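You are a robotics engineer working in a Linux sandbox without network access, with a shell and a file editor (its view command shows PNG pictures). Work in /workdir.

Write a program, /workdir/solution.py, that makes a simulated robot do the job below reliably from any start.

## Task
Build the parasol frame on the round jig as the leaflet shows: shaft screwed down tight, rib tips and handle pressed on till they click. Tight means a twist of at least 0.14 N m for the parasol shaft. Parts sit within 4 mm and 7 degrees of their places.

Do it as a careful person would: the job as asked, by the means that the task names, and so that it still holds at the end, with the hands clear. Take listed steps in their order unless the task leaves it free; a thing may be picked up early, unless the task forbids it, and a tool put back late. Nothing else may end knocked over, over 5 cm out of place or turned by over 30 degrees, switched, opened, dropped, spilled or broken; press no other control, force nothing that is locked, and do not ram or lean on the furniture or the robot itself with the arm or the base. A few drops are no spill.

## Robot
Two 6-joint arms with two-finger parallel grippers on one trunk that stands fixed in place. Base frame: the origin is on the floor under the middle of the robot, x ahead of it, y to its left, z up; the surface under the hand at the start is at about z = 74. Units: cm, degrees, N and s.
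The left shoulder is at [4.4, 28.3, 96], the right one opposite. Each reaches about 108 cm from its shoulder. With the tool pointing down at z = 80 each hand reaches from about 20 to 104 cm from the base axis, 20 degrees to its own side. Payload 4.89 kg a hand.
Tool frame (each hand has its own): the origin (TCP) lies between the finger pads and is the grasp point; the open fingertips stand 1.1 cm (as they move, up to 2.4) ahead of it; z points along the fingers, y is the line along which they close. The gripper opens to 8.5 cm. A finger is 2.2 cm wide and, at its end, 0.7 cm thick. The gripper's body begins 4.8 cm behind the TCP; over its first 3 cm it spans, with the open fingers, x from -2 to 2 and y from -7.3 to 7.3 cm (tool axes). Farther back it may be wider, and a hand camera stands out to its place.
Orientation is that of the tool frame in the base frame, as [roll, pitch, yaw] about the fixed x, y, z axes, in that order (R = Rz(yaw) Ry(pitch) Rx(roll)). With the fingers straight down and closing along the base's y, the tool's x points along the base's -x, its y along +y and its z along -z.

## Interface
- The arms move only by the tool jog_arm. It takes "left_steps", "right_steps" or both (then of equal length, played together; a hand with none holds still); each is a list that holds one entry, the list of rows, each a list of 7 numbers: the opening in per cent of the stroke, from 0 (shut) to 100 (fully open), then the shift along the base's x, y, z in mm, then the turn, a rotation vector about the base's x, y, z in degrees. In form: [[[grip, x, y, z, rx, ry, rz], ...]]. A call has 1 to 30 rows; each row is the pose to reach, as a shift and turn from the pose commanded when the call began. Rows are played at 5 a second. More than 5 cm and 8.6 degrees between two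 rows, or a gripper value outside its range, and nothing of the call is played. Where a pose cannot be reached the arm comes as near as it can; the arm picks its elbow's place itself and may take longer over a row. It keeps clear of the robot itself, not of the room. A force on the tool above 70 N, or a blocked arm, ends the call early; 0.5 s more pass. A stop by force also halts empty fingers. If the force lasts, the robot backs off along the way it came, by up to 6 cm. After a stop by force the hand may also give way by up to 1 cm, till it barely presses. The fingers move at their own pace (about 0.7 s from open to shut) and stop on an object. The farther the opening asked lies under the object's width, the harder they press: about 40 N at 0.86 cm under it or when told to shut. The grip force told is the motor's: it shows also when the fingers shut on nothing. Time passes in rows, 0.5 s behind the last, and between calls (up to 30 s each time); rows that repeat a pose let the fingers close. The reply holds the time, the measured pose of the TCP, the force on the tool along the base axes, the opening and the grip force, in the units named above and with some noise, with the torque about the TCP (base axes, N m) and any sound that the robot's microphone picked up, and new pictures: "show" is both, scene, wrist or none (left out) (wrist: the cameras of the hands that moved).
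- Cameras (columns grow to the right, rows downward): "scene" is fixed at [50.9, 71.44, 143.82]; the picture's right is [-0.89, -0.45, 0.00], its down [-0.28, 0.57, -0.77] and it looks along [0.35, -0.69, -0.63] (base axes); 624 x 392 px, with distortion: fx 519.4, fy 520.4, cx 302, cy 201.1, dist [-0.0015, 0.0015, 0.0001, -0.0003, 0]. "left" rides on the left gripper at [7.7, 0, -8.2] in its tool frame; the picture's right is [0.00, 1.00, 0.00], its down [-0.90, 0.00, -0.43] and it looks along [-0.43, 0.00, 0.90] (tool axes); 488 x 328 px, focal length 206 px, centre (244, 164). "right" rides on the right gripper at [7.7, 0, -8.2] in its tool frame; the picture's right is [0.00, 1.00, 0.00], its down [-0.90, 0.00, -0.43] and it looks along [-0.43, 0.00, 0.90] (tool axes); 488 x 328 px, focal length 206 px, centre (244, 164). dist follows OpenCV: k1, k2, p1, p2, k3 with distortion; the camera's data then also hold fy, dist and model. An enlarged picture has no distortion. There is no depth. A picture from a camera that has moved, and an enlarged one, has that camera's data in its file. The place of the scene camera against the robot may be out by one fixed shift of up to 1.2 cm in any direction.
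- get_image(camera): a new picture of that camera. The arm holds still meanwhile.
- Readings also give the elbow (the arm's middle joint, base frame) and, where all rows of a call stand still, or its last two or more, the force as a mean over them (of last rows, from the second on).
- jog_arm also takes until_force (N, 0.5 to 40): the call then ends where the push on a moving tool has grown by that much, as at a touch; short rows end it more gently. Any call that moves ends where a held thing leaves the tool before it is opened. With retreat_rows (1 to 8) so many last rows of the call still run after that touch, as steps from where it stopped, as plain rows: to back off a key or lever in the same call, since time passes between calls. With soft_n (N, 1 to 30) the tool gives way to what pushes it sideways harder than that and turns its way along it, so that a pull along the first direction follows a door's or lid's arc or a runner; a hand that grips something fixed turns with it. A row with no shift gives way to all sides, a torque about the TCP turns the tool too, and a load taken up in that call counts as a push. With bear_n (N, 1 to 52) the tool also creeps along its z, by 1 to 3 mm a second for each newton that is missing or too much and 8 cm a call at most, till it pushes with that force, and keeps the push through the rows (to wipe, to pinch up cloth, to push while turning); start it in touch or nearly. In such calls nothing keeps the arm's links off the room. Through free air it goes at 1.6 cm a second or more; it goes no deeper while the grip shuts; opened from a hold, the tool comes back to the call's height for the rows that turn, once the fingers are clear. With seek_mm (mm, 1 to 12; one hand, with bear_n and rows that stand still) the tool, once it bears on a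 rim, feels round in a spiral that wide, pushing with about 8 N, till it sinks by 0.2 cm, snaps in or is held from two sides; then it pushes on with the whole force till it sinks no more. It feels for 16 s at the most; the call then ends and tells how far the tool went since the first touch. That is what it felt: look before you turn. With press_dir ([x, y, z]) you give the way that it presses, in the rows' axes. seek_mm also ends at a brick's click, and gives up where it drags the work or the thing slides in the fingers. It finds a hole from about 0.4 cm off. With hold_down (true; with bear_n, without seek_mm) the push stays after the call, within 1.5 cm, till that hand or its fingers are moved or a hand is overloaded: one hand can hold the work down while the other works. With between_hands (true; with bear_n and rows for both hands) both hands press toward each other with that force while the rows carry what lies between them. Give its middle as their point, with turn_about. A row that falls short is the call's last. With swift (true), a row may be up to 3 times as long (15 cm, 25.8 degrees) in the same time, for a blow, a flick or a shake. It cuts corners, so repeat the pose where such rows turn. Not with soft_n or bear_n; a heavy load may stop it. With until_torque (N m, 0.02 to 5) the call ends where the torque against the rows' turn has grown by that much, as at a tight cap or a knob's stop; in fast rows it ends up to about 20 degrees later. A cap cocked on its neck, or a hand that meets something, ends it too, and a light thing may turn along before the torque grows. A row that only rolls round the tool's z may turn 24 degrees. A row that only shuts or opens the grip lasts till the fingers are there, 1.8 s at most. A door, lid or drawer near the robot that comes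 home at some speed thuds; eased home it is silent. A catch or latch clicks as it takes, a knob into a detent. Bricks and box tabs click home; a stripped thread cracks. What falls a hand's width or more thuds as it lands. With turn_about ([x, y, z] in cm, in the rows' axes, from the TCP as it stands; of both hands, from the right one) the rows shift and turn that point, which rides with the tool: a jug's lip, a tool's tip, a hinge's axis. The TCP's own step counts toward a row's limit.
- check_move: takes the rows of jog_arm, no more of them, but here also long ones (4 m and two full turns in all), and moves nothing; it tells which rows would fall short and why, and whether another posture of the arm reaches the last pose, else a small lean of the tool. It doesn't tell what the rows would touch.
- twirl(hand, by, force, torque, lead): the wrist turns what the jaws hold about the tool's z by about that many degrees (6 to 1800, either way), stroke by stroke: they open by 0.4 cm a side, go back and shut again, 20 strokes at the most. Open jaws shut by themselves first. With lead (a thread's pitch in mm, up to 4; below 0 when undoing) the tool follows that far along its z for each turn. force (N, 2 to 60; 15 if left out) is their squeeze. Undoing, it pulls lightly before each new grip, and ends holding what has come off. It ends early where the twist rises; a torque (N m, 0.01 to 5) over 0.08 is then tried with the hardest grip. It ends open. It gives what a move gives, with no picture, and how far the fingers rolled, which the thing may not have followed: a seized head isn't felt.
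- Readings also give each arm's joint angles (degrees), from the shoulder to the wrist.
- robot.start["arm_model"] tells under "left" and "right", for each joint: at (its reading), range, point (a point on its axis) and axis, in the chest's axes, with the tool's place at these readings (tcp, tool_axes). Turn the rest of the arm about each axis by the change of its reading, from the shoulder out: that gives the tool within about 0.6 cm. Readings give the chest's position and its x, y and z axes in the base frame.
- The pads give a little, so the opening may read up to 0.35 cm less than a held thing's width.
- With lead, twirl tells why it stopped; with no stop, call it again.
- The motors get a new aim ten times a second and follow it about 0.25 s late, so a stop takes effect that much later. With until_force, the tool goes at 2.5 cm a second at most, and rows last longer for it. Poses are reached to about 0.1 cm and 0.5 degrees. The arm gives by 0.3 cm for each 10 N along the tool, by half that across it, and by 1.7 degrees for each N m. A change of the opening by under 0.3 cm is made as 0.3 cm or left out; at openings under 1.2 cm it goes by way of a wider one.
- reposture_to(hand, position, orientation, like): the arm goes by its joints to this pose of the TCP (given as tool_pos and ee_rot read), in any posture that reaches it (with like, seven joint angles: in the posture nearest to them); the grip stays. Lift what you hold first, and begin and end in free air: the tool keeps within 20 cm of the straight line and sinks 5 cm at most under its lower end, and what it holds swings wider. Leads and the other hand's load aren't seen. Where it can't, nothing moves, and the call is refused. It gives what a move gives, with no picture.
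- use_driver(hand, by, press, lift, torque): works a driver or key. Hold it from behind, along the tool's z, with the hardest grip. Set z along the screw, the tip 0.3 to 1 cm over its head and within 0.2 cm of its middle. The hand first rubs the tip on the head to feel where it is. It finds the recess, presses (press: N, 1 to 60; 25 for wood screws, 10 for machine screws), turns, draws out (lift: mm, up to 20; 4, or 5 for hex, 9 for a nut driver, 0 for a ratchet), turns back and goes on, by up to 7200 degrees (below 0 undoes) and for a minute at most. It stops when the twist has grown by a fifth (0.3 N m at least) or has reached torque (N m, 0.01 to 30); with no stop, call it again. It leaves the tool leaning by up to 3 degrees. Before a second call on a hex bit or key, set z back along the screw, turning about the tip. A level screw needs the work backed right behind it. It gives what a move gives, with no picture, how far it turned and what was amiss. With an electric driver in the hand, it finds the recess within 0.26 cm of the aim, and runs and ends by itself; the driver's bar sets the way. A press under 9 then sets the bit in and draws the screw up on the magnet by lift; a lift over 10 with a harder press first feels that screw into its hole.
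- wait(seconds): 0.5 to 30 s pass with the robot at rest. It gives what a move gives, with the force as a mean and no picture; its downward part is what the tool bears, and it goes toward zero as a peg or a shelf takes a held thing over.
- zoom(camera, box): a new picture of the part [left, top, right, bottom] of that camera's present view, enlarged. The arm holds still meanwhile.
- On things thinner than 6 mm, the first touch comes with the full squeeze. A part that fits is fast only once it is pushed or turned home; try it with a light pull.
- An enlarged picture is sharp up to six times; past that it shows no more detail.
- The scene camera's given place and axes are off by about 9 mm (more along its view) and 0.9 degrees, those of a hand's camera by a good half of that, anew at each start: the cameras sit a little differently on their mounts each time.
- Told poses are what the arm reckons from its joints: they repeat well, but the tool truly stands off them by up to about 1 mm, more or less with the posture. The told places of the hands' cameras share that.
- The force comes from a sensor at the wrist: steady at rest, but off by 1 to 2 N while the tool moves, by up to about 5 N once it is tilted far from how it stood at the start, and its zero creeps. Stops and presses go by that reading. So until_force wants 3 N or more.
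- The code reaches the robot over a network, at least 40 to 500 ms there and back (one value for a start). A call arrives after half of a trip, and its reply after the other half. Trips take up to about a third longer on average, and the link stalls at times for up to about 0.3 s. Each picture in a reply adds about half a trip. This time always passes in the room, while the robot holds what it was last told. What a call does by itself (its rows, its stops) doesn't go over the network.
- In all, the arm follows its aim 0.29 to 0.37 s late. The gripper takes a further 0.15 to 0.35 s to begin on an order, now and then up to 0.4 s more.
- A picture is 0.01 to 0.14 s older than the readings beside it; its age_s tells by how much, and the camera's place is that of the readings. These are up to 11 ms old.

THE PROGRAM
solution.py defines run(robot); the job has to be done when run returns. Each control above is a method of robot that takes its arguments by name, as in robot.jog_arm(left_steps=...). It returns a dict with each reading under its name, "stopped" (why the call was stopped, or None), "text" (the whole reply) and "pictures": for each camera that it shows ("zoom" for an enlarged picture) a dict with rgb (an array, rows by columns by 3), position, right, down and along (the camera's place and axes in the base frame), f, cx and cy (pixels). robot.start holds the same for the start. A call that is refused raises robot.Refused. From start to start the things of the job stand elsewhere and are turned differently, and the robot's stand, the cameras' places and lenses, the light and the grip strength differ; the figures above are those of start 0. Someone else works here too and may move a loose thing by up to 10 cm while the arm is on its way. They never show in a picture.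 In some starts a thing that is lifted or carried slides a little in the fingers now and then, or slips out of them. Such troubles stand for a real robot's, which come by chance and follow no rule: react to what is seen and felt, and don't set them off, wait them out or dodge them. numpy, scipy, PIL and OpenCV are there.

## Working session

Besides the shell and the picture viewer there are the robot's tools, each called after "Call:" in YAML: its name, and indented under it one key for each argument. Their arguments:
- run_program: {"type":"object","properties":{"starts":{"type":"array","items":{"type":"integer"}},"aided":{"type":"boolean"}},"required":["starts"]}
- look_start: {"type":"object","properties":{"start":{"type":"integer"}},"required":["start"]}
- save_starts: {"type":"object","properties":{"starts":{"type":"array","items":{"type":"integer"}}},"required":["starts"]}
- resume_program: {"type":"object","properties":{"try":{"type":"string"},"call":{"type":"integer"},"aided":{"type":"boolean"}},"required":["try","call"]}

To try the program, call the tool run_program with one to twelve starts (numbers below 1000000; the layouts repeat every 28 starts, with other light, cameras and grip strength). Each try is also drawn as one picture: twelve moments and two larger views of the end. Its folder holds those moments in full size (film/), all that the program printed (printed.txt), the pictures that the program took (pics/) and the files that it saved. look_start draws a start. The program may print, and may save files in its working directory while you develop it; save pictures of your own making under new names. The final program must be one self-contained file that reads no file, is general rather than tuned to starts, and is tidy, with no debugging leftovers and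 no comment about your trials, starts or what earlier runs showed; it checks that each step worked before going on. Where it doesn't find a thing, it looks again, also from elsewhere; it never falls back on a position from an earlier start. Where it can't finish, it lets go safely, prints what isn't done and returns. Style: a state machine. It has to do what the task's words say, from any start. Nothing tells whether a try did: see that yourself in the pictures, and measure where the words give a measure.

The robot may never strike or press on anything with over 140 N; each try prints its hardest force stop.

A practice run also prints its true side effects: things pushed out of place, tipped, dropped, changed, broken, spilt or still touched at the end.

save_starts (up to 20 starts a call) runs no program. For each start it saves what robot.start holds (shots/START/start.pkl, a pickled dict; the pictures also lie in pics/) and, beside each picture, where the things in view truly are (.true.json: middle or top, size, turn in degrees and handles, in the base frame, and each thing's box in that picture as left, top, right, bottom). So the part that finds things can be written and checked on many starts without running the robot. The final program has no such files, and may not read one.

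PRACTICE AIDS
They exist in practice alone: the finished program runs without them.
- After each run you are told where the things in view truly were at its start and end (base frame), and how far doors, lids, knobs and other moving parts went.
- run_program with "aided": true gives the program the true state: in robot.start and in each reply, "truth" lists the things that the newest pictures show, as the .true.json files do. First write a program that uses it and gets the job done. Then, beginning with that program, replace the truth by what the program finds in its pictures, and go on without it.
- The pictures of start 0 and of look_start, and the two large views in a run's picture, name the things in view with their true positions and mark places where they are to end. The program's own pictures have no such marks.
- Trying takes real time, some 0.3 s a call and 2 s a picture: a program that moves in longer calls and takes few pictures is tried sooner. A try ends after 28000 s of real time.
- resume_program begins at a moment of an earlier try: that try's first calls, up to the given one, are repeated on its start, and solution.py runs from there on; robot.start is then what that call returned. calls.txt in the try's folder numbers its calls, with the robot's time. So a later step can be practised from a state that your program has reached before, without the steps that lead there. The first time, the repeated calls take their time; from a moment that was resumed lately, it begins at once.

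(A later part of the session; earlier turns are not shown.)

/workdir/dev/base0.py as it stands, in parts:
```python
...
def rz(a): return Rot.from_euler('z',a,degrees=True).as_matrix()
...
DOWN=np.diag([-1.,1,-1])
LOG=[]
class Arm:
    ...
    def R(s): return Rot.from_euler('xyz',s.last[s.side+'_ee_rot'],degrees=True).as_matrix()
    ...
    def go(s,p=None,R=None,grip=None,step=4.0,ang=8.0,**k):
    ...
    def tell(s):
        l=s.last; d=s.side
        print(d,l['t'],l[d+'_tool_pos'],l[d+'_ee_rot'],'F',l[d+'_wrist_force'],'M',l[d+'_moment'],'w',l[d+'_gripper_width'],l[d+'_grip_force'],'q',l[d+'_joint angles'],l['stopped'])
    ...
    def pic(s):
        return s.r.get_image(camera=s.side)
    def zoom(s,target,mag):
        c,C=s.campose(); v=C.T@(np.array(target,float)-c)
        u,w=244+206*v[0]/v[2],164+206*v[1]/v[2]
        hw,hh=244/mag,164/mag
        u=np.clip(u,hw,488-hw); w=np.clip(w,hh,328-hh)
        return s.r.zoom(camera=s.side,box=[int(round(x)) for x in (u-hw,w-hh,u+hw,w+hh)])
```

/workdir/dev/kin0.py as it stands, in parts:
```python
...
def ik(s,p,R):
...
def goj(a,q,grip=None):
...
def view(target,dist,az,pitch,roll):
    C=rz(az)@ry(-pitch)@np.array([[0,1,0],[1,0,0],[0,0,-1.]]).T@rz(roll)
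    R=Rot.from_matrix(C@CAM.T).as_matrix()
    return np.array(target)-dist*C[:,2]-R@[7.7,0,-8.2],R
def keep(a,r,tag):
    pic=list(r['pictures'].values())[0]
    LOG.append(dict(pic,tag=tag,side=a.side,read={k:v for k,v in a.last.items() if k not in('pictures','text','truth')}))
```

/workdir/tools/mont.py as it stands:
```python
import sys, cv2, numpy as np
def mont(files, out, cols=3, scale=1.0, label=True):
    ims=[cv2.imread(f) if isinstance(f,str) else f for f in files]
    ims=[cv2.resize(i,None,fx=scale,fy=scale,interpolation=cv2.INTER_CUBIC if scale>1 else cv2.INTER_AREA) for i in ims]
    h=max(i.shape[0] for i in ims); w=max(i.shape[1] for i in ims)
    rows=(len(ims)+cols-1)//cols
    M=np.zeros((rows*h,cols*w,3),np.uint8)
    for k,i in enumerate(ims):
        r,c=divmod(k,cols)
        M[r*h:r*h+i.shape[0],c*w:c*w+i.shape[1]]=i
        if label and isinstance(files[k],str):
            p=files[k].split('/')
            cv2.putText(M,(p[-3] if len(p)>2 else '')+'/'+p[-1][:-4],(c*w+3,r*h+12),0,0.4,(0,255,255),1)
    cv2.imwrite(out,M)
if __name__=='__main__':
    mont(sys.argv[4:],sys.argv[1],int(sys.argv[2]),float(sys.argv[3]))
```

View /workdir/tmp/m.png

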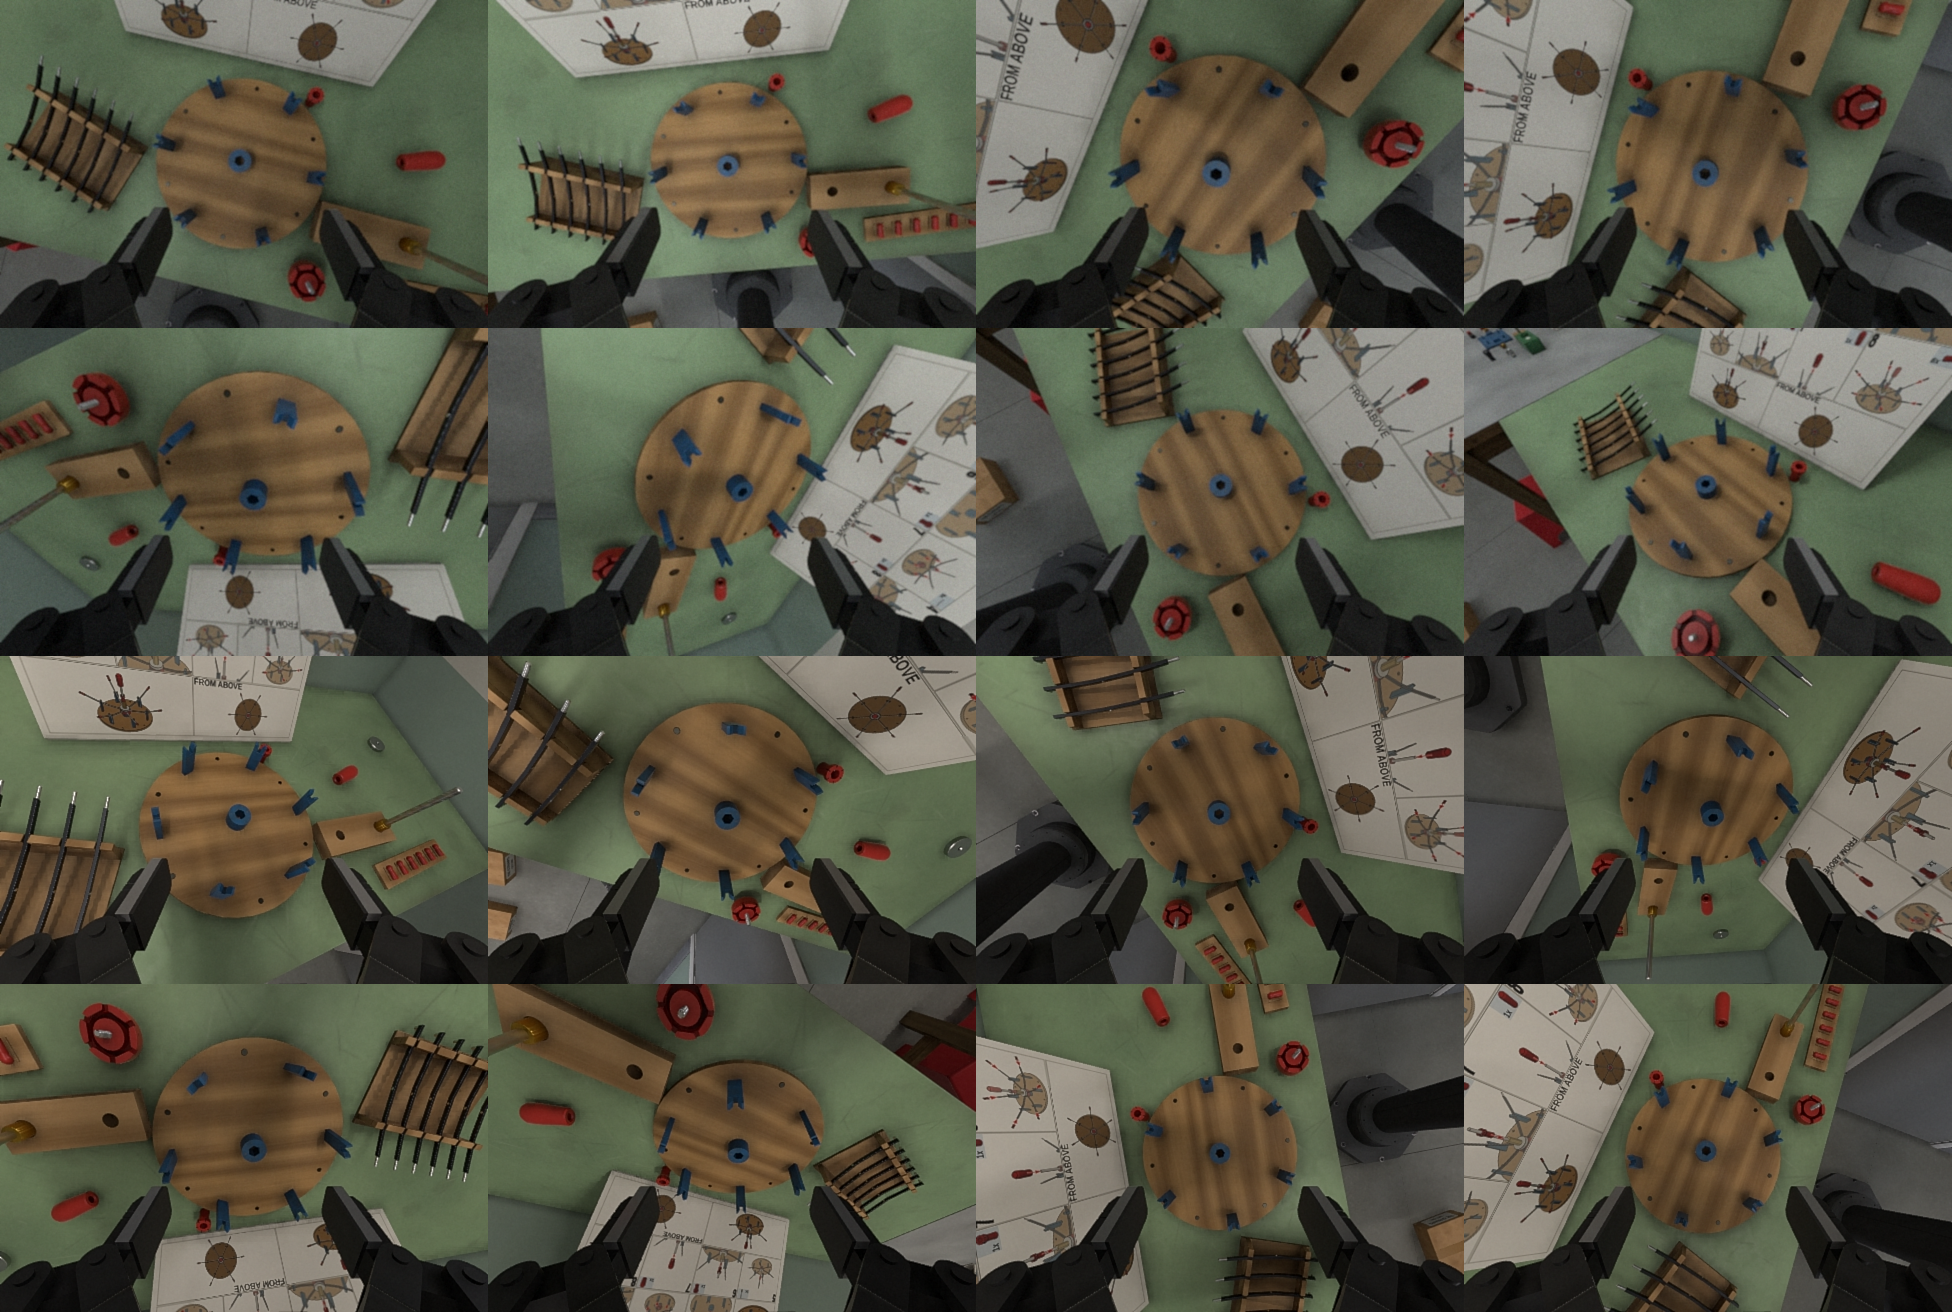

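```bash
cd /workdir; cat dev/base0.py dev/kin0.py - > solution.py <<'E'
def run(robot):
    L=Arm(robot,'left'); R=Arm(robot,'right')
    T=dict(crown=[67.4,-12.4,76.8],runner=[94.3,-7.9,75.6],keeper=[97.6,-43.8,74.4],handle=[87.5,-26,75.5],nut=[75.8,-25.2,78],top=[75.8,-25.2,88],tip=[68.1,-30.5,75.2],hub=[82,0,77],forkA=[72.7,5.5,79],forkB=[72.7,-5.5,79],forkC=[82,11,79])
    def at(a,s,c,t,roll=0):
        d=np.array(t,float)-c; n=np.linalg.norm(d)
        p,Rm=view(t,n,np.degrees(np.arctan2(d[1],d[0])),np.degrees(np.arccos(-d[2]/n)),roll)
        q=ik(s,p,Rm); print('target',p,q)
        if q is not None: goj(a,q)
    # hand portraits
    goj(R,ik(1,np.array([52,-18,100.]),DOWN)); L.last=R.last
    at(L,-1,[40,22,118],[52,-18,108])
    def portrait(tag):
        L.last=R.last
        keep(L,L.zoom([52,-18,109],2.8),tag); keep(L,L.zoom([52,-18,101],6),tag+'z')
    keep(L,L.pic(),'arm')
    R.go(R=rz(17)@DOWN); portrait('side')
    R.go(R=rz(107)@DOWN); portrait('back')
    for g in (60,30,12,0):
        R.go(grip=g); R.last=robot.wait(seconds=1); R.tell(); portrait('back%d'%g)
    R.go(R=rz(-73)@DOWN); portrait('front')
    R.go(R=rz(17)@DOWN); portrait('side0')
    R.go(grip=100)
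    goj(R,ik(1,np.array([45,-33,110.]),DOWN)); L.last=R.last
    at(L,-1,[47,14,100],[72,5,92])
    at(L,-1,[47,14,80],[72,5,78])
    for k in('forkA','hub','forkC','runner','crown'): keep(L,L.zoom(T[k],6),k)
    at(L,-1,[47,-5,80],[80,-20,78])
    for k in('forkB','runner','crown','keeper','handle','nut','top','tip'): keep(L,L.zoom(T[k],6),k)
    keep(L,L.pic(),'wall')
    at(L,-1,[47,14,105],[72,5,92])
    at(L,-1,[70,15,100],[78,22,76])
    keep(L,L.pic(),'rack')
    A=np.array([np.cos(np.radians(-19)),np.sin(np.radians(-19)),0]); c=np.array([82.2,34,78.2])
    at(L,-1,[84,58,100],c)
    for cam in([88,54,90],[91,59,84]):
        at(L,-1,cam,c+[0,0,-3])
        keep(L,L.zoom(c,3),'rib')
        for u,h in((-6.5,-1.5),(0,-1),(6.5,2)): keep(L,L.zoom(c+u*A+[0,0,h],6),'rib')
    keep(L,L.pic(),'leaf')
    at(L,-1,[84,58,104],c)
    at(L,-1,[80,46,100],[84,46,74])
    for g in (100,75,50,25,12,0):
        L.go(grip=g); L.last=robot.wait(seconds=1); L.tell(); keep(L,L.pic(),'fing'); keep(L,robot.zoom(camera='left',box=[122,164,366,328]),'fing')
    L.go(grip=100)
    goj(L,ik(-1,np.array([45,33,110.]),DOWN)); R.last=L.last
    for cam in([80,-14,102],[88,-34,100],[70,-36,101]):
        at(R,1,cam,np.array(cam)+[10,-3,-25])
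        keep(R,R.pic(),'over')
        for k in('runner','keeper','handle','nut'): keep(R,R.zoom(T[k],6),k)
    pickle.dump(LOG,open('log.pkl','wb'))
E
```

```text
(no output)
```

Call:
run_program:
  starts: [0]

```text
start 0: the program ran to its end; ended at 115 s after 126 calls; force stops 0; side effects: none; picture: runs/005_start0/film.png
truly, at the start (base frame, cm): red crown middle [67.4, -12.4, 76.8], turned -132.0 degrees; parasol rib middle [82.2, 34.0, 78.2], turned -19.0 degrees; parasol rib middle [81.2, 31.0, 78.2], turned -19.0 degrees; parasol rib middle [80.2, 28.1, 78.2], turned -19.0 degrees; parasol rib middle [79.2, 25.2, 78.2], turned -19.0 degrees; parasol rib middle [78.2, 22.2, 78.2], turned -19.0 degrees; parasol rib middle [77.2, 19.3, 78.2], turned -19.0 degrees; keeper disc middle [97.6, -43.8, 74.4], turned -157.0 degrees; red runner middle [94.3, -7.9, 75.6], turned 33.0 degrees; red rib tip middle [67.8, -24.3, 75.2], turned -87.0 degrees; red rib tip middle [67.9, -27.4, 75.2], turned -87.0 degrees; red rib tip middle [68.1, -30.5, 75.2], turned -87.0 degrees; red rib tip middle [68.3, -33.6, 75.2], turned -87.0 degrees; red rib tip middle [68.4, -36.7, 75.2], turned -87.0 degrees; red rib tip middle [68.6, -39.8, 75.2], turned -87.0 degrees; parasol shaft middle [75.8, -25.2, 81.9], turned -91.0 degrees
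truly, at the end (base frame, cm): red crown middle [67.4, -12.4, 76.8], turned -132.0 degrees; parasol rib middle [82.2, 34.0, 78.2], turned -19.0 degrees; parasol rib middle [81.2, 31.0, 78.2], turned -19.0 degrees; parasol rib middle [80.2, 28.1, 78.2], turned -19.0 degrees; parasol rib middle [79.2, 25.2, 78.2], turned -19.0 degrees; parasol rib middle [78.2, 22.2, 78.2], turned -19.0 degrees; parasol rib middle [77.2, 19.3, 78.2], turned -19.0 degrees; keeper disc middle [97.6, -43.8, 74.4], turned -157.0 degrees; red runner middle [94.3, -7.9, 75.6], turned 33.0 degrees; red rib tip middle [67.8, -24.3, 75.2], turned -87.0 degrees; red rib tip middle [67.9, -27.4, 75.2], turned -87.0 degrees; red rib tip middle [68.1, -30.5, 75.2], turned -87.0 degrees; red rib tip middle [68.3, -33.6, 75.2], turned -87.0 degrees; red rib tip middle [68.4, -36.7, 75.2], turned -87.0 degrees; red rib tip middle [68.6, -39.8, 75.2], turned -87.0 degrees; parasol shaft middle [75.8, -25.2, 81.9], turned -91.0 degrees
1] None
left 83.4 [84.96, 46.01, 90.0] [179.9, -17.0, 180.0] F [0.3, -0.2, 0.4] M [-0.01, 0.03, -0.03] w 6.45 0.0 q [-11.6, 58.8, 0.0, 34.2, 76.3, 93.5, -11.1] None
left 84.9 [84.96, 46.01, 90.0] [179.9, -17.0, 180.0] F [0.5, -0.4, 0.3] M [0.03, 0.07, -0.04] w 6.45 0.1 q [-11.6, 58.8, 0.0, 34.2, 76.3, 93.5, -11.1] None
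left 86.7 [84.96, 46.01, 90.0] [179.9, -17.0, 180.0] F [0.5, 0.0, 0.2] M [-0.02, 0.07, -0.03] w 4.25 0.1 q [-11.6, 58.8, 0.0, 34.2, 76.3, 93.5, -11.1] None
left 88.2 [84.96, 46.01, 90.0] [179.9, -17.0, 180.0] F [0.6, -0.2, 0.1] M [0.0, 0.08, -0.04] w 4.25 0.1 q [-11.6, 58.8, 0.0, 34.2, 76.3, 93.5, -11.1] None
left 89.8 [84.96, 46.01, 90.0] [179.9, -17.0, 180.0] F [0.4, -0.2, 0.4] M [0.0, 0.05, -0.04] w 2.11 0.0 q [-11.6, 58.8, 0.0, 34.2, 76.3, 93.5, -11.1] None
left 91.3 [84.97, 46.01, 90.0] [179.9, -17.0, 180.0] F [0.1, 0.1, 0.4] M [-0.04, 0.01, -0.03] w 2.11 0.1 q [-11.6, 58.8, 0.0, 34.2, 76.3, 93.5, -11.1] None
left 92.9 [84.96, 46.01, 90.0] [179.9, -17.0, 180.0] F [0.2, -0.2, 0.6] M [0.0, 0.01, -0.03] w 1.03 0.1 q [-11.6, 58.8, 0.0, 34.2, 76.3, 93.5, -11.1] None
left 94.5 [84.96, 46.01, 90.0] [179.9, -17.0, 180.0] F [0.1, -0.3, 0.7] M [0.02, -0.01, -0.05] w 1.03 0.1 q [-11.6, 58.8, 0.0, 34.2, 76.3, 93.5, -11.1] None
left 96.0 [84.96, 46.01, 90.0] [179.9, -17.0, 180.0] F [0.2, 0.0, 0.1] M [-0.02, 0.03, -0.03] w 0.0 29.3 q [-11.6, 58.8, 0.0, 34.2, 76.3, 93.5, -11.1] None
left 97.6 [84.96, 46.01, 90.0] [179.9, -17.0, 180.0] F [0.4, -0.2, 0.5] M [0.0, 0.04, -0.04] w 0.0 29.0 q [-11.6, 58.8, 0.0, 34.2, 76.3, 93.5, -11.1] None
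left 99.7 [84.96, 46.01, 90.0] [179.9, -17.0, 180.0] F [0.3, -0.1, 0.3] M [0.0, 0.04, -0.03] w 8.51 0.2 q [-11.6, 58.8, 0.0, 34.2, 76.3, 93.5, -11.1] None
left 104.4 [45.03, 33.0, 109.94] [-180.0, -0.1, -180.0] F [0.3, -0.2, 0.1] M [0.04, 0.03, 0.01] w 8.51 0.1 q [-6.6, -15.4, 0.0, 109.5, 94.0, 90.0, -6.5] None
target [ 86.97585948 -16.09275784  93.42750041] [ 8.32583617 57.34838093 33.94092786 88.70799452 88.79552256 24.9979425 ]
right 109.3 [86.92, -16.12, 93.46] [179.8, -2.7, 163.0] F [-0.3, -0.9, -0.3] M [0.12, -0.05, -0.01] w 8.47 0.0 q [8.3, 57.0, 0.0, 34.7, 89.3, 88.7, 25.3] None
target [ 94.97585948 -36.09275784  91.42750041] None
target [ 76.97585948 -38.09275784  92.42750041] [ -7.86653262  34.84092712  75.76011499 107.78643899  89.5628152
   8.82197125]
right 114.6 [77.13, -38.06, 92.42] [180.0, -3.1, 163.5] F [-0.2, -0.2, 0.3] M [0.03, -0.02, -0.01] w 8.47 0.0 q [-7.8, 35.2, 0.0, 75.2, 107.3, 89.5, 8.6] None
```

```bash
cd /workdir; cat > tools/showlog.py <<'E'
import pickle,sys,cv2,numpy as np
sys.path.insert(0,'tools')
from mont import mont
L=pickle.load(open(sys.argv[1],'rb'))
idx=eval(sys.argv[2])
ims=[]
for i in idx:
    im=L[i]['rgb'][...,::-1]
    if L[i]['down'][2]>0: im=im[::-1,::-1]
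    im=np.ascontiguousarray((255*(im/255.)**0.7).astype('u1'))
    cv2.putText(im,'%d %s'%(i,L[i]['tag']),(3,12),0,.45,(0,255,255)); ims.append(im)
mont(ims,sys.argv[3],int(sys.argv[4]),float(sys.argv[5]) if len(sys.argv)>5 else 1)
E
python3 -c "
import pickle
print([(i,l['tag']) for i,l in enumerate(pickle.load(open('runs/005_start0/log.pkl','rb')))])"
python3 tools/showlog.py runs/005_start0/log.pkl "[0,1,2,3,4,5,8,9,10,13,15,16]" tmp/m.png 4;  python3 tools/showlog.py runs/005_start0/log.pkl "[17,18,19,20,21,22,23,24,25,26,27,28,29,30,36,37]" tmp/m2.png 4
```

```text
[(0, 'arm'), (1, 'side'), (2, 'sidez'), (3, 'back'), (4, 'backz'), (5, 'back60'), (6, 'back60z'), (7, 'back30'), (8, 'back30z'), (9, 'back12'), (10, 'back12z'), (11, 'back0'), (12, 'back0z'), (13, 'front'), (14, 'frontz'), (15, 'side0'), (16, 'side0z'), (17, 'forkA'), (18, 'hub'), (19, 'forkC'), (20, 'runner'), (21, 'crown'), (22, 'forkB'), (23, 'runner'), (24, 'crown'), (25, 'keeper'), (26, 'handle'), (27, 'nut'), (28, 'top'), (29, 'tip'), (30, 'wall'), (31, 'rack'), (32, 'rib'), (33, 'rib'), (34, 'rib'), (35, 'rib'), (36, 'rib'), (37, 'rib'), (38, 'rib'), (39, 'rib'), (40, 'leaf'), (41, 'fing'), (42, 'fing'), (43, 'fing'), (44, 'fing'), (45, 'fing'), (46, 'fing'), (47, 'fing'), (48, 'fing'), (49, 'fing'), (50, 'fing'), (51, 'fing'), (52, 'fing'), (53, 'over'), (54, 'runner'), (55, 'keeper'), (56, 'handle'), (57, 'nut'), (58, 'over'), (59, 'runner'), (60, 'keeper'), (61, 'handle'), (62, 'nut'), (63, 'over'), (64, 'runner'), (65, 'keeper'), (66, 'handle'), (67, 'nut')]
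```

View /workdir/tmp/m.png

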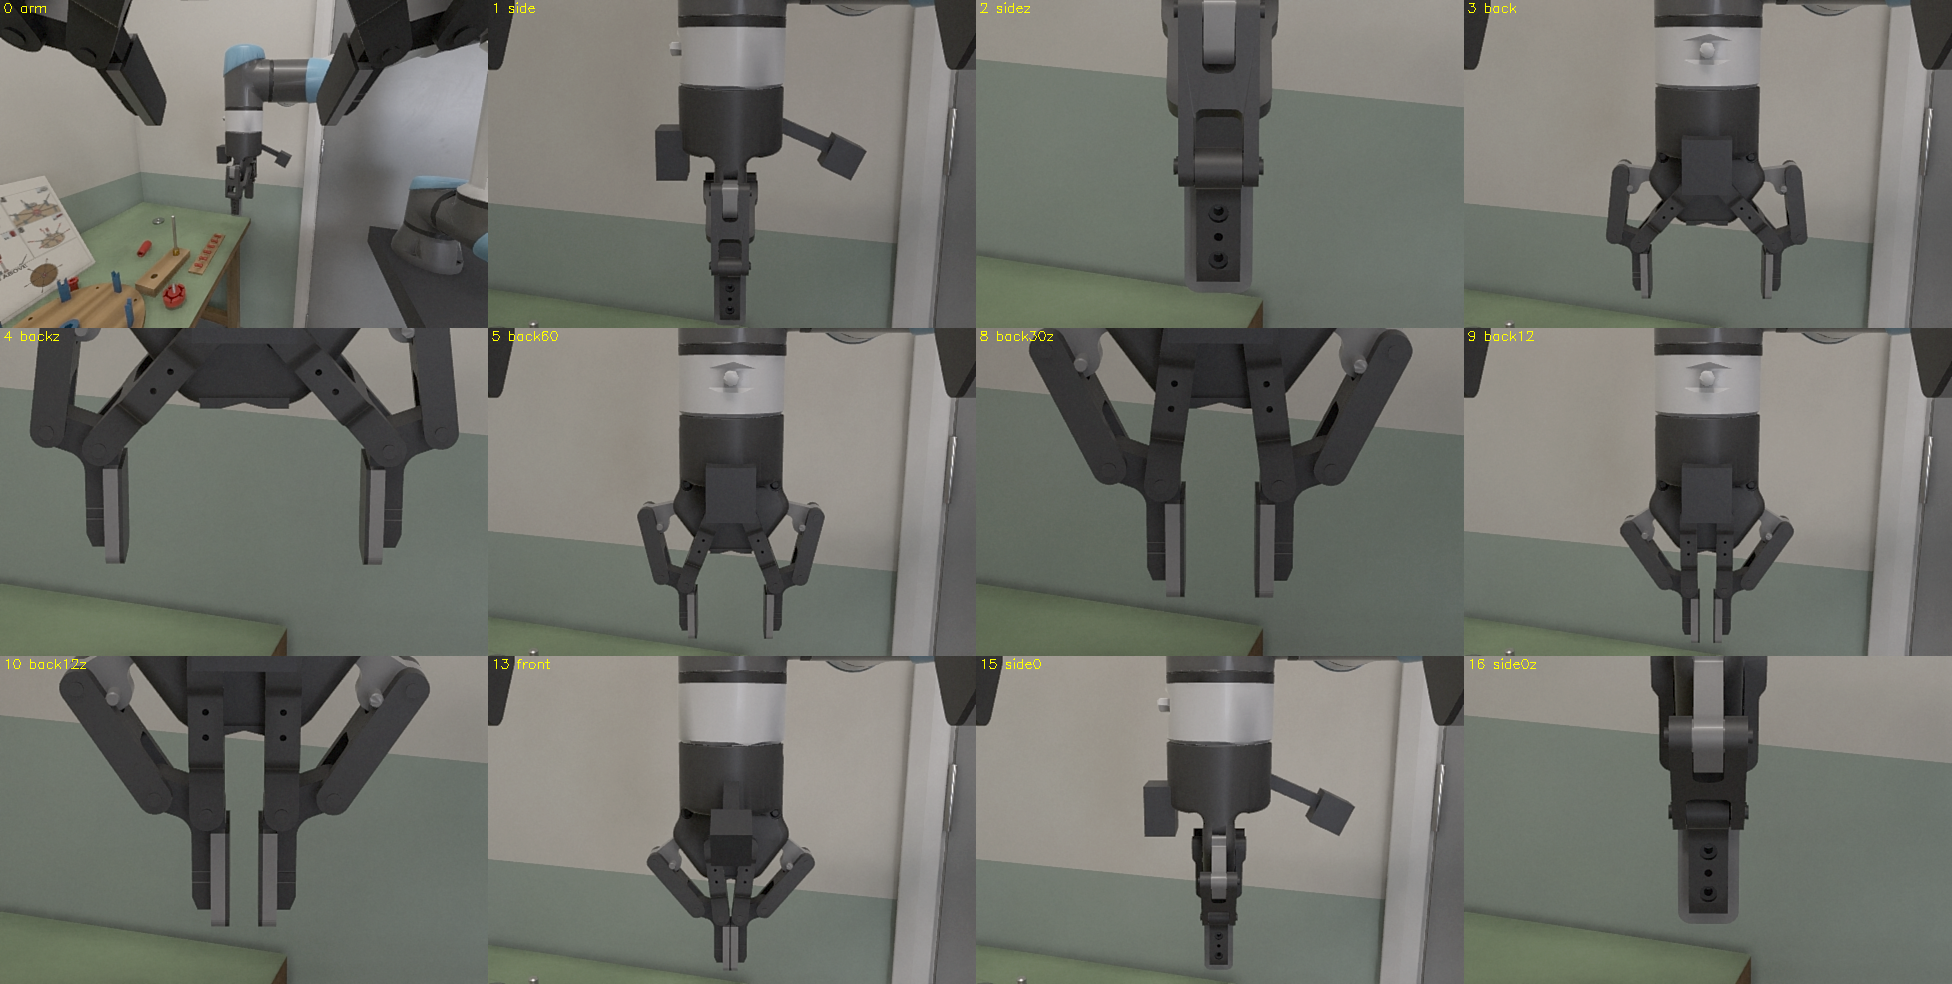

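View /workdir/tmp/m2.png

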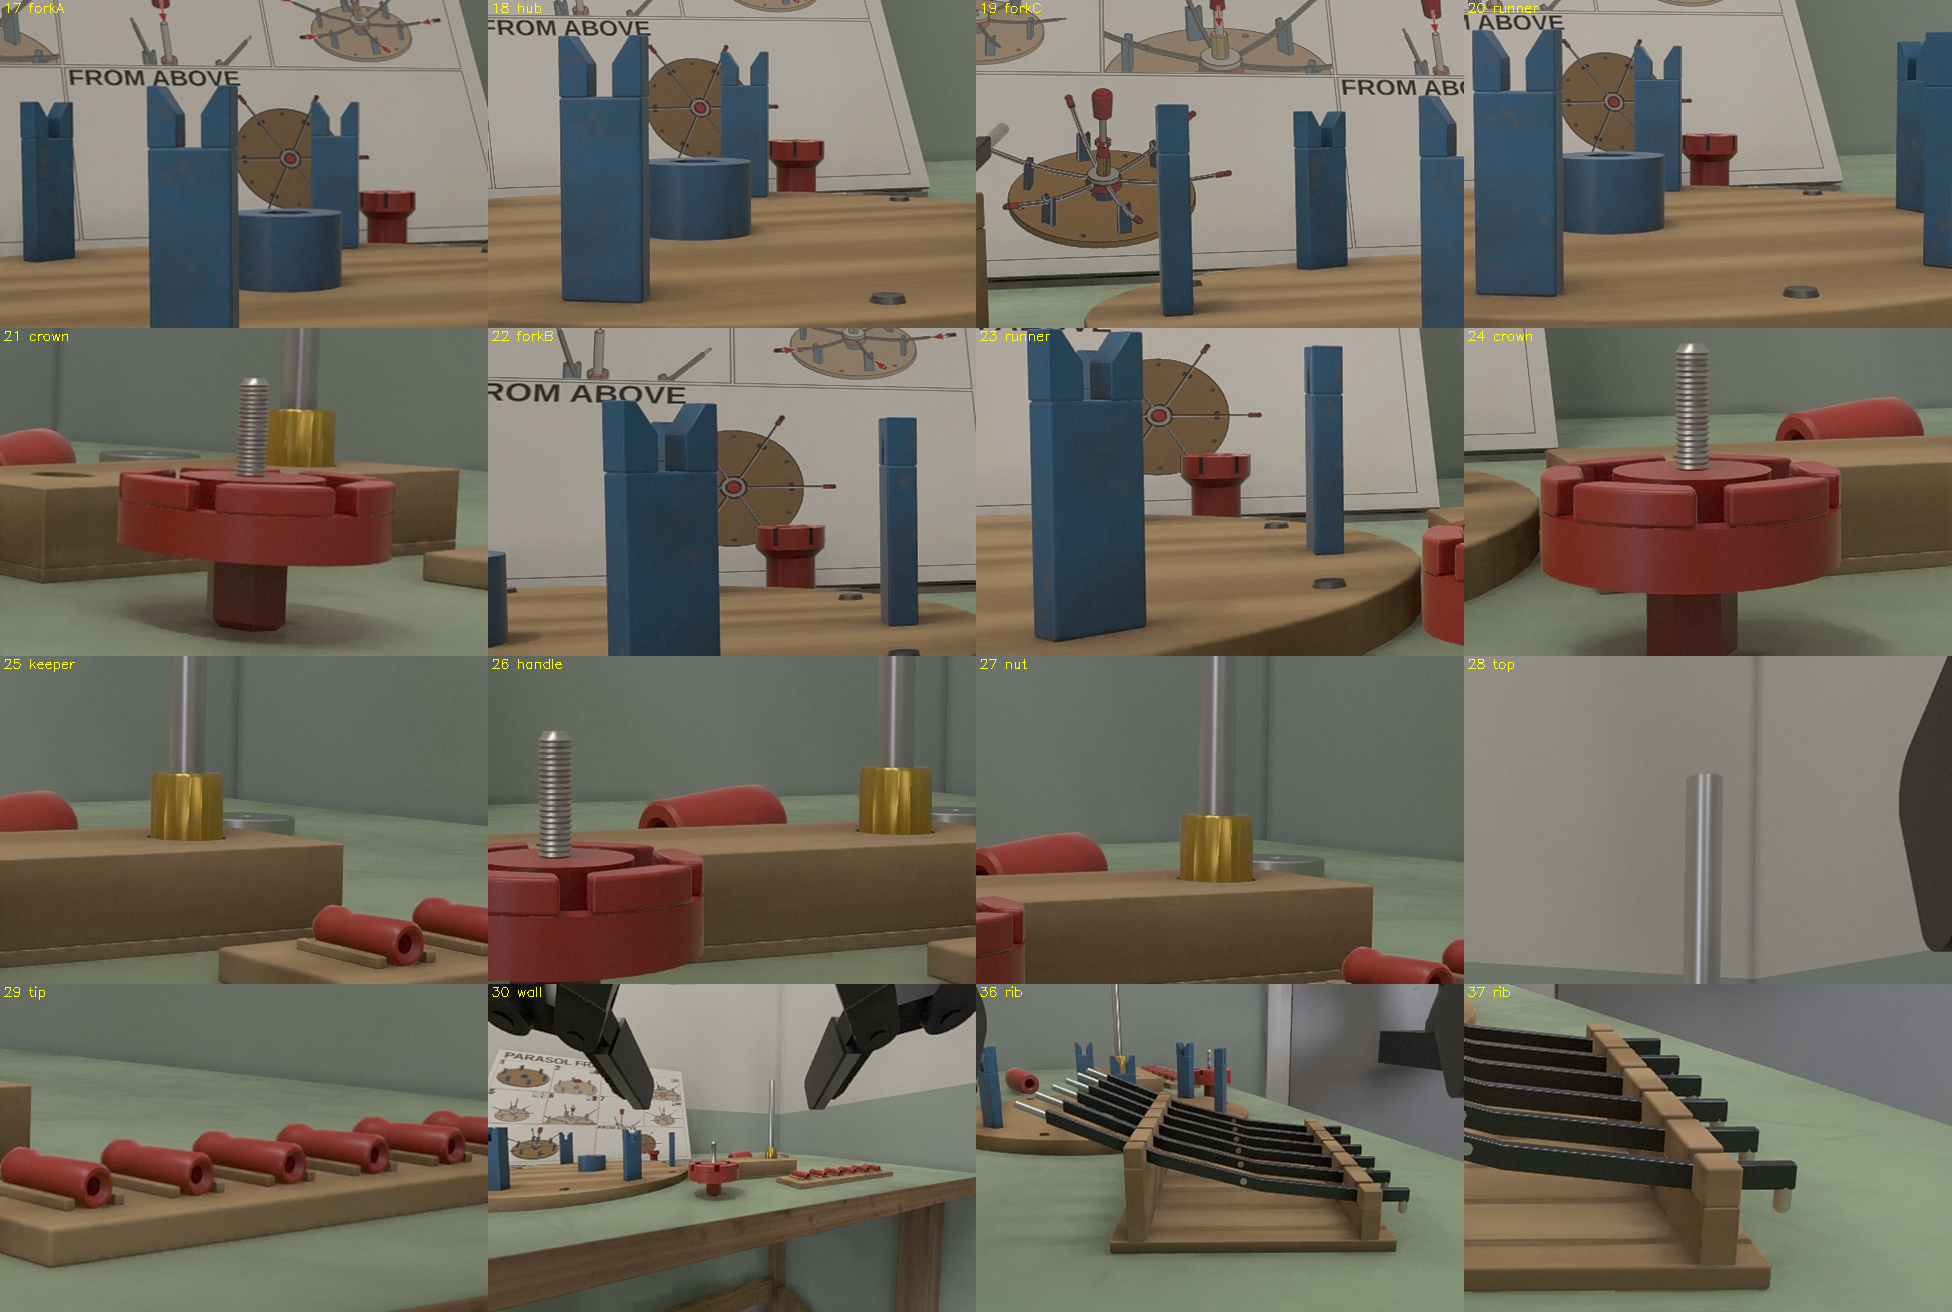

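```bash
cd /workdir; mkdir -p src; cat > dev/vis0.py <<'E'
import numpy as np, cv2, pickle
from scipy.spatial.transform import Rotation as Rot
from scipy.optimize import least_squares
CAMR=Rot.from_matrix(np.array([[0,1,0],[-.9024,0,-.4309],[-.4309,0,.9024]]).T).as_matrix()
def T(p=(0,0,0),R=np.eye(3)):
    M=np.eye(4); M[:3,:3]=R; M[:3,3]=p; return M
def twist(x): return T(x[:3],Rot.from_rotvec(x[3:6],degrees=True).as_matrix())
def app(M,P): return np.asarray(P)@M[:3,:3].T+M[:3,3]
def rz(a): return Rot.from_euler('z',a,degrees=True).as_matrix()
def ry(a): return Rot.from_euler('y',a,degrees=True).as_matrix()
inv=np.linalg.inv
class View:
    def __init__(s,pic):
        s.rgb=pic['rgb'].astype('f4'); s.f=pic['f']; s.c=np.array([pic['cx'],pic['cy']])-0.5
        s.told=T(pic['position'],Rot.from_matrix(np.stack([pic['right'],pic['down'],pic['along']],1)).as_matrix())
        s.pose=s.told; s.pic=pic
    def pix(s,V): return s.c+s.f*V[...,:2]/np.maximum(V[...,2:],0.5)
    def proj(s,P): return s.pix(app(inv(s.pose),P))
    def ray(s,uv): return s.pose[:3,:3]@np.r_[(np.array(uv)-s.c)/s.f,1]
def ring(r,z,n=48):
    a=np.arange(n)*2*np.pi/n; return np.stack([r*np.cos(a),r*np.sin(a),np.full(n,z)],1)
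def lathe(prof,n=48): return [np.vstack([ring(*prof[i],n),ring(*prof[i+1],n)]) for i in range(len(prof)-1)]
def box(x,y,z): return np.array([[a,b,c] for a in x for b in y for c in z],float)
def ramp(x,a,b): return np.clip((x-a)/(b-a),0,1)
def red(c): return ramp((c[...,0]+4)/(np.maximum(c[...,1],c[...,2])+4),1.45,1.95)
def blue(c): return ramp((c[...,2]+4)/(c[...,0]+4),1.1,1.6)*ramp((c[...,2]+4)/(c[...,1]+4),.95,1.15)
def wood(c): return ramp((c[...,0]+4)/(c[...,1]+4),.95,1.25)*(1-red(c))
def green(c): return ramp((c[...,1]+4)/(np.maximum(c[...,0],c[...,2])+4),1.0,1.15)
def dark(c): return 1-ramp(c.max(-1),35,80)
def outline(uv,groups,spacing,hide=()):
    hulls=[g[cv2.convexHull(uv[g].astype('f4'),returnPoints=False)[:,0]] for g in groups]
    I,J,F,N,K=[],[],[],[],[]; planes=[]
    for k,h in enumerate(hulls):
        j=np.roll(h,-1); e=uv[j]-uv[h]; l=np.linalg.norm(e,axis=1)+1e-9; n=np.stack([e[:,1],-e[:,0]],1)/l[:,None]
        planes.append((n,(n*uv[h]).sum(1)))
        cum=np.r_[0,np.cumsum(l)]; t=np.arange(spacing/2,min(cum[-1],20000),spacing); m=np.searchsorted(cum,t)-1
        I.append(h[m]);J.append(j[m]);F.append((t-cum[m])/l[m]);N.append(n[m]);K.append(np.full(len(m),k))
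    I,J,F,N,K=map(np.concatenate,(I,J,F,N,K)); F=F[:,None]
    P=uv[I]*(1-F)+uv[J]*F+1.5*N; ok=np.ones(len(P),bool)
    for n,d in planes: ok&=(P@n.T-d).max(1)>0
    return I[ok],J[ok],F[ok],N[ok],K[ok]
def search(v,P,N,reach,inside,outside=None):
    t=np.arange(-reach-3,reach+3.01,.5); G=(P[:,None]+t[None,:,None]*N[:,None]).astype('f4')
    prof=cv2.remap(v.rgb,G[...,0],G[...,1],cv2.INTER_LINEAR,borderMode=cv2.BORDER_REPLICATE)
    a=inside(prof); b=1-a if outside is None else outside(prof)
    g=np.linalg.norm(prof[:,8:-4]-prof[:,4:-8],axis=2)
    cl=(a[:,2:-10]*b[:,10:-2])
    k=(cl*(g+20)*(1-.5*np.abs(t[6:-6])/reach)).argmax(1); r=np.arange(len(P)); q=cl[r,k]
    W=prof[r[:,None],k[:,None]+np.arange(13)]
    ci,co=W[:,:2].mean(1),W[:,-2:].mean(1); d=ci-co
    al=np.clip(((W-co[:,None])*d[:,None]).sum(2)/((d*d).sum(1)[:,None]+1e-6),-.2,1.2)
    off=t[k]-.25+.5*al.sum(1)
    E=P+off[:,None]*N; h,w=v.rgb.shape[:2]
    ok=(q>.5)&(E[:,0]>3)&(E[:,0]<w-4)&(E[:,1]>3)&(E[:,1]<h-4)
    return E,ok
def fit(place,groups,cls,x,views,reaches,sig=None,spacing=3,info=None):
    x0=x=np.array(x,float)
    for reach in reaches:
        M=[]
        for v in views:
            V=place(x,v); I,J,F,N,K=outline(v.pix(V),groups,spacing) if not isinstance(cls,list) else (None,)*5
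            parts=[(groups,cls)] if not isinstance(cls,list) else list(zip(groups,cls))
            m=[]
            for g,c in parts:
                I,J,F,N,K=outline(v.pix(V),g,spacing)
                if not len(I): continue
                E,ok=search(v,v.pix(V[I]*(1-F)+V[J]*F),N,reach*getattr(v,'mag',1),*c)
                m.append([a[ok] for a in (I,J,F,N,E)])
            M.append([np.concatenate(a) for a in zip(*m)])
        def res(x,split=False):
            out=[]
            for v,(I,J,F,N,E) in zip(views,M):
                V=place(x,v); out.append(((v.pix(V[I]*(1-F)+V[J]*F)-E)*N).sum(1))
            if split: return out
            if sig is not None: out.append((x-x0)/sig*.3)
            return np.concatenate(out)
        x=least_squares(res,x,loss='cauchy',f_scale=max(.5,reach/4),max_nfev=15,x_scale='jac').x
    if info is not None: info['M']=M; info['res']=res(x,True)
    return x
def pack(solids):
    n=np.cumsum([0]+[len(s) for s in solids]); return np.vstack(solids),[np.arange(n[i],n[i+1]) for i in range(len(solids))]
def draw(v,V,groups,E=None,s=2):
    im=cv2.resize((255*(v.rgb[...,::-1]/255)**.7).astype('u1'),None,fx=s,fy=s,interpolation=cv2.INTER_CUBIC)
    uv=v.pix(V); I,J,F,N,K=outline(uv,groups,2)
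    for p in uv[I]*(1-F)+uv[J]*F: cv2.circle(im,tuple(np.round((p+.5)*s-.5).astype(int).tolist()),0,(0,255,255))
    if E is not None:
        for p in E: cv2.circle(im,tuple(np.round((p+.5)*s-.5).astype(int).tolist()),0,(255,255,0))
    return im
E
cat > dev/cal0.py <<'E'
import sys; sys.path[:0]=['dev','tools']
from vis0 import *
from mont import mont
np.set_printoptions(precision=3,suppress=True,linewidth=170)
L=pickle.load(open('runs/004_start0/log.pkl','rb'))
for side in('right','left'):
    Ms=[inv(T(l['read'][side+'_tool_pos'],Rot.from_euler('xyz',l['read'][side+'_ee_rot'],degrees=True).as_matrix()))@View(l).told for l in L if l['side']==side]
    print(np.mean(Ms,0)[:3],np.std(Ms,0)[:3,3])
def jig(d):
    rp,hp,rh,hh,rf,tf,wf,hf=d
    S=lathe([(rp,0),(rp,hp)],120)+lathe([(rh,hp),(rh,hh)])
    for k in range(6):
        M=T(R=rz(30+60*k)); X=(rf-tf,rf+tf)
        S.append(app(M,box(X,(-wf,wf),(hp,hf-1.35))))
        for s in(-1,1): S.append(app(M,np.vstack([box(X,(s*.25,s*wf),(hf-1.35,hf-.65)),box(X,(s*.65,s*wf),(hf,))])))
    return pack(S)
d0=np.array([13.3,1.2,1.6,3.4,10.9,.4,1.0,7.2]); V0,G=jig(d0)
groups=[G[:1],G[1:]]; cls=[(wood,green),(blue,None)]
out={}
for side in('right','left'):
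    vs=[View(l) for l in L if l['side']==side]
    for v in vs: v.mag=1 if v.f<300 else 3
    full=vs[::2]
    pl=lambda x,v:app(inv(v.told@twist(x[4:10]))@T(x[:3],rz(x[3])),V0)
    x=fit(pl,groups,cls,[82,0,74,0]+[0]*6,full,[12,6,3],spacing=5)
    print(side,x)
    cache={}
    def pl(x,v):
        k=tuple(x[10:])
        if k not in cache: cache[k]=jig(k)[0]
        return app(inv(v.told@twist(x[4:10]))@T(x[:3],rz(x[3])),cache[k])
    info={}
    x=fit(pl,groups,cls,np.r_[x,d0],vs,[4,2,2],spacing=4,info=info)
    print(side,x); print(np.array([np.median(np.abs(r)) for r in info['res']]))
    out[side]=x
    mont([draw(vs[i],pl(x,vs[i]),G[1:],info['M'][i][4]) for i in(4,5,24,25)],'tmp/m_%s.png'%side,2)
pickle.dump(out,open('tmp/cal0.pkl','wb'))
E
time python3 dev/cal0.py
```

```text
[[ 0.002 -0.903 -0.43   7.734]
 [ 1.     0.001  0.001 -0.057]
 [-0.    -0.43   0.903 -8.166]] [0.014 0.017 0.015]
[[ 0.001 -0.903 -0.43   7.617]
 [ 1.     0.001  0.    -0.024]
 [ 0.    -0.43   0.903 -8.192]] [0.013 0.021 0.012]
right [82.172  0.989 73.984  0.015  0.095 -0.318  0.31  -0.516 -0.818 -0.702]
right [82.184  0.994 73.891  0.082  0.062 -0.303  0.078 -0.492 -0.769 -0.782 13.4    1.307  1.683  3.5   11.054  0.351  0.859  6.996]
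[0.149 0.621 0.197 0.536 0.28  0.514 0.193 0.635 0.274 0.208 0.312 0.522 0.163 0.216 0.174 0.186 0.15  0.178 0.181 0.278 0.217 0.238 0.276 0.412 0.22  0.144 0.17  0.786
 0.224 0.43  0.25  0.363 0.242 0.532 0.203 0.373 0.194 0.652 0.183 0.967 0.227 0.484 0.265 0.355 0.144 0.433 0.181 0.413]
left [82.219  1.006 73.967  0.339 -0.14   0.017  0.629 -0.26   0.216 -0.262]
left [82.231  1.025 73.948 -0.006 -0.184 -0.002  0.169 -0.303  0.264  0.083 13.487  1.259  1.697  3.462 11.129  0.373  0.874  6.96 ]
[0.225 0.699 0.27  0.39  0.192 0.851 0.185 0.386 0.187 0.444 0.18  0.431 0.179 0.26  0.184 0.206 0.205 0.168 0.186 0.22  0.233 0.266 0.168 0.148 0.172 0.166 0.156 0.255
 0.175 0.203 0.214 0.495 0.223 0.703 0.215 0.955 0.142 0.308 0.193 0.462 0.174 0.564 0.152 0.399 0.251 1.041 0.2   0.92 ]
real	0m5.735s
user	0m8.355s
sys	0m0.383s
```

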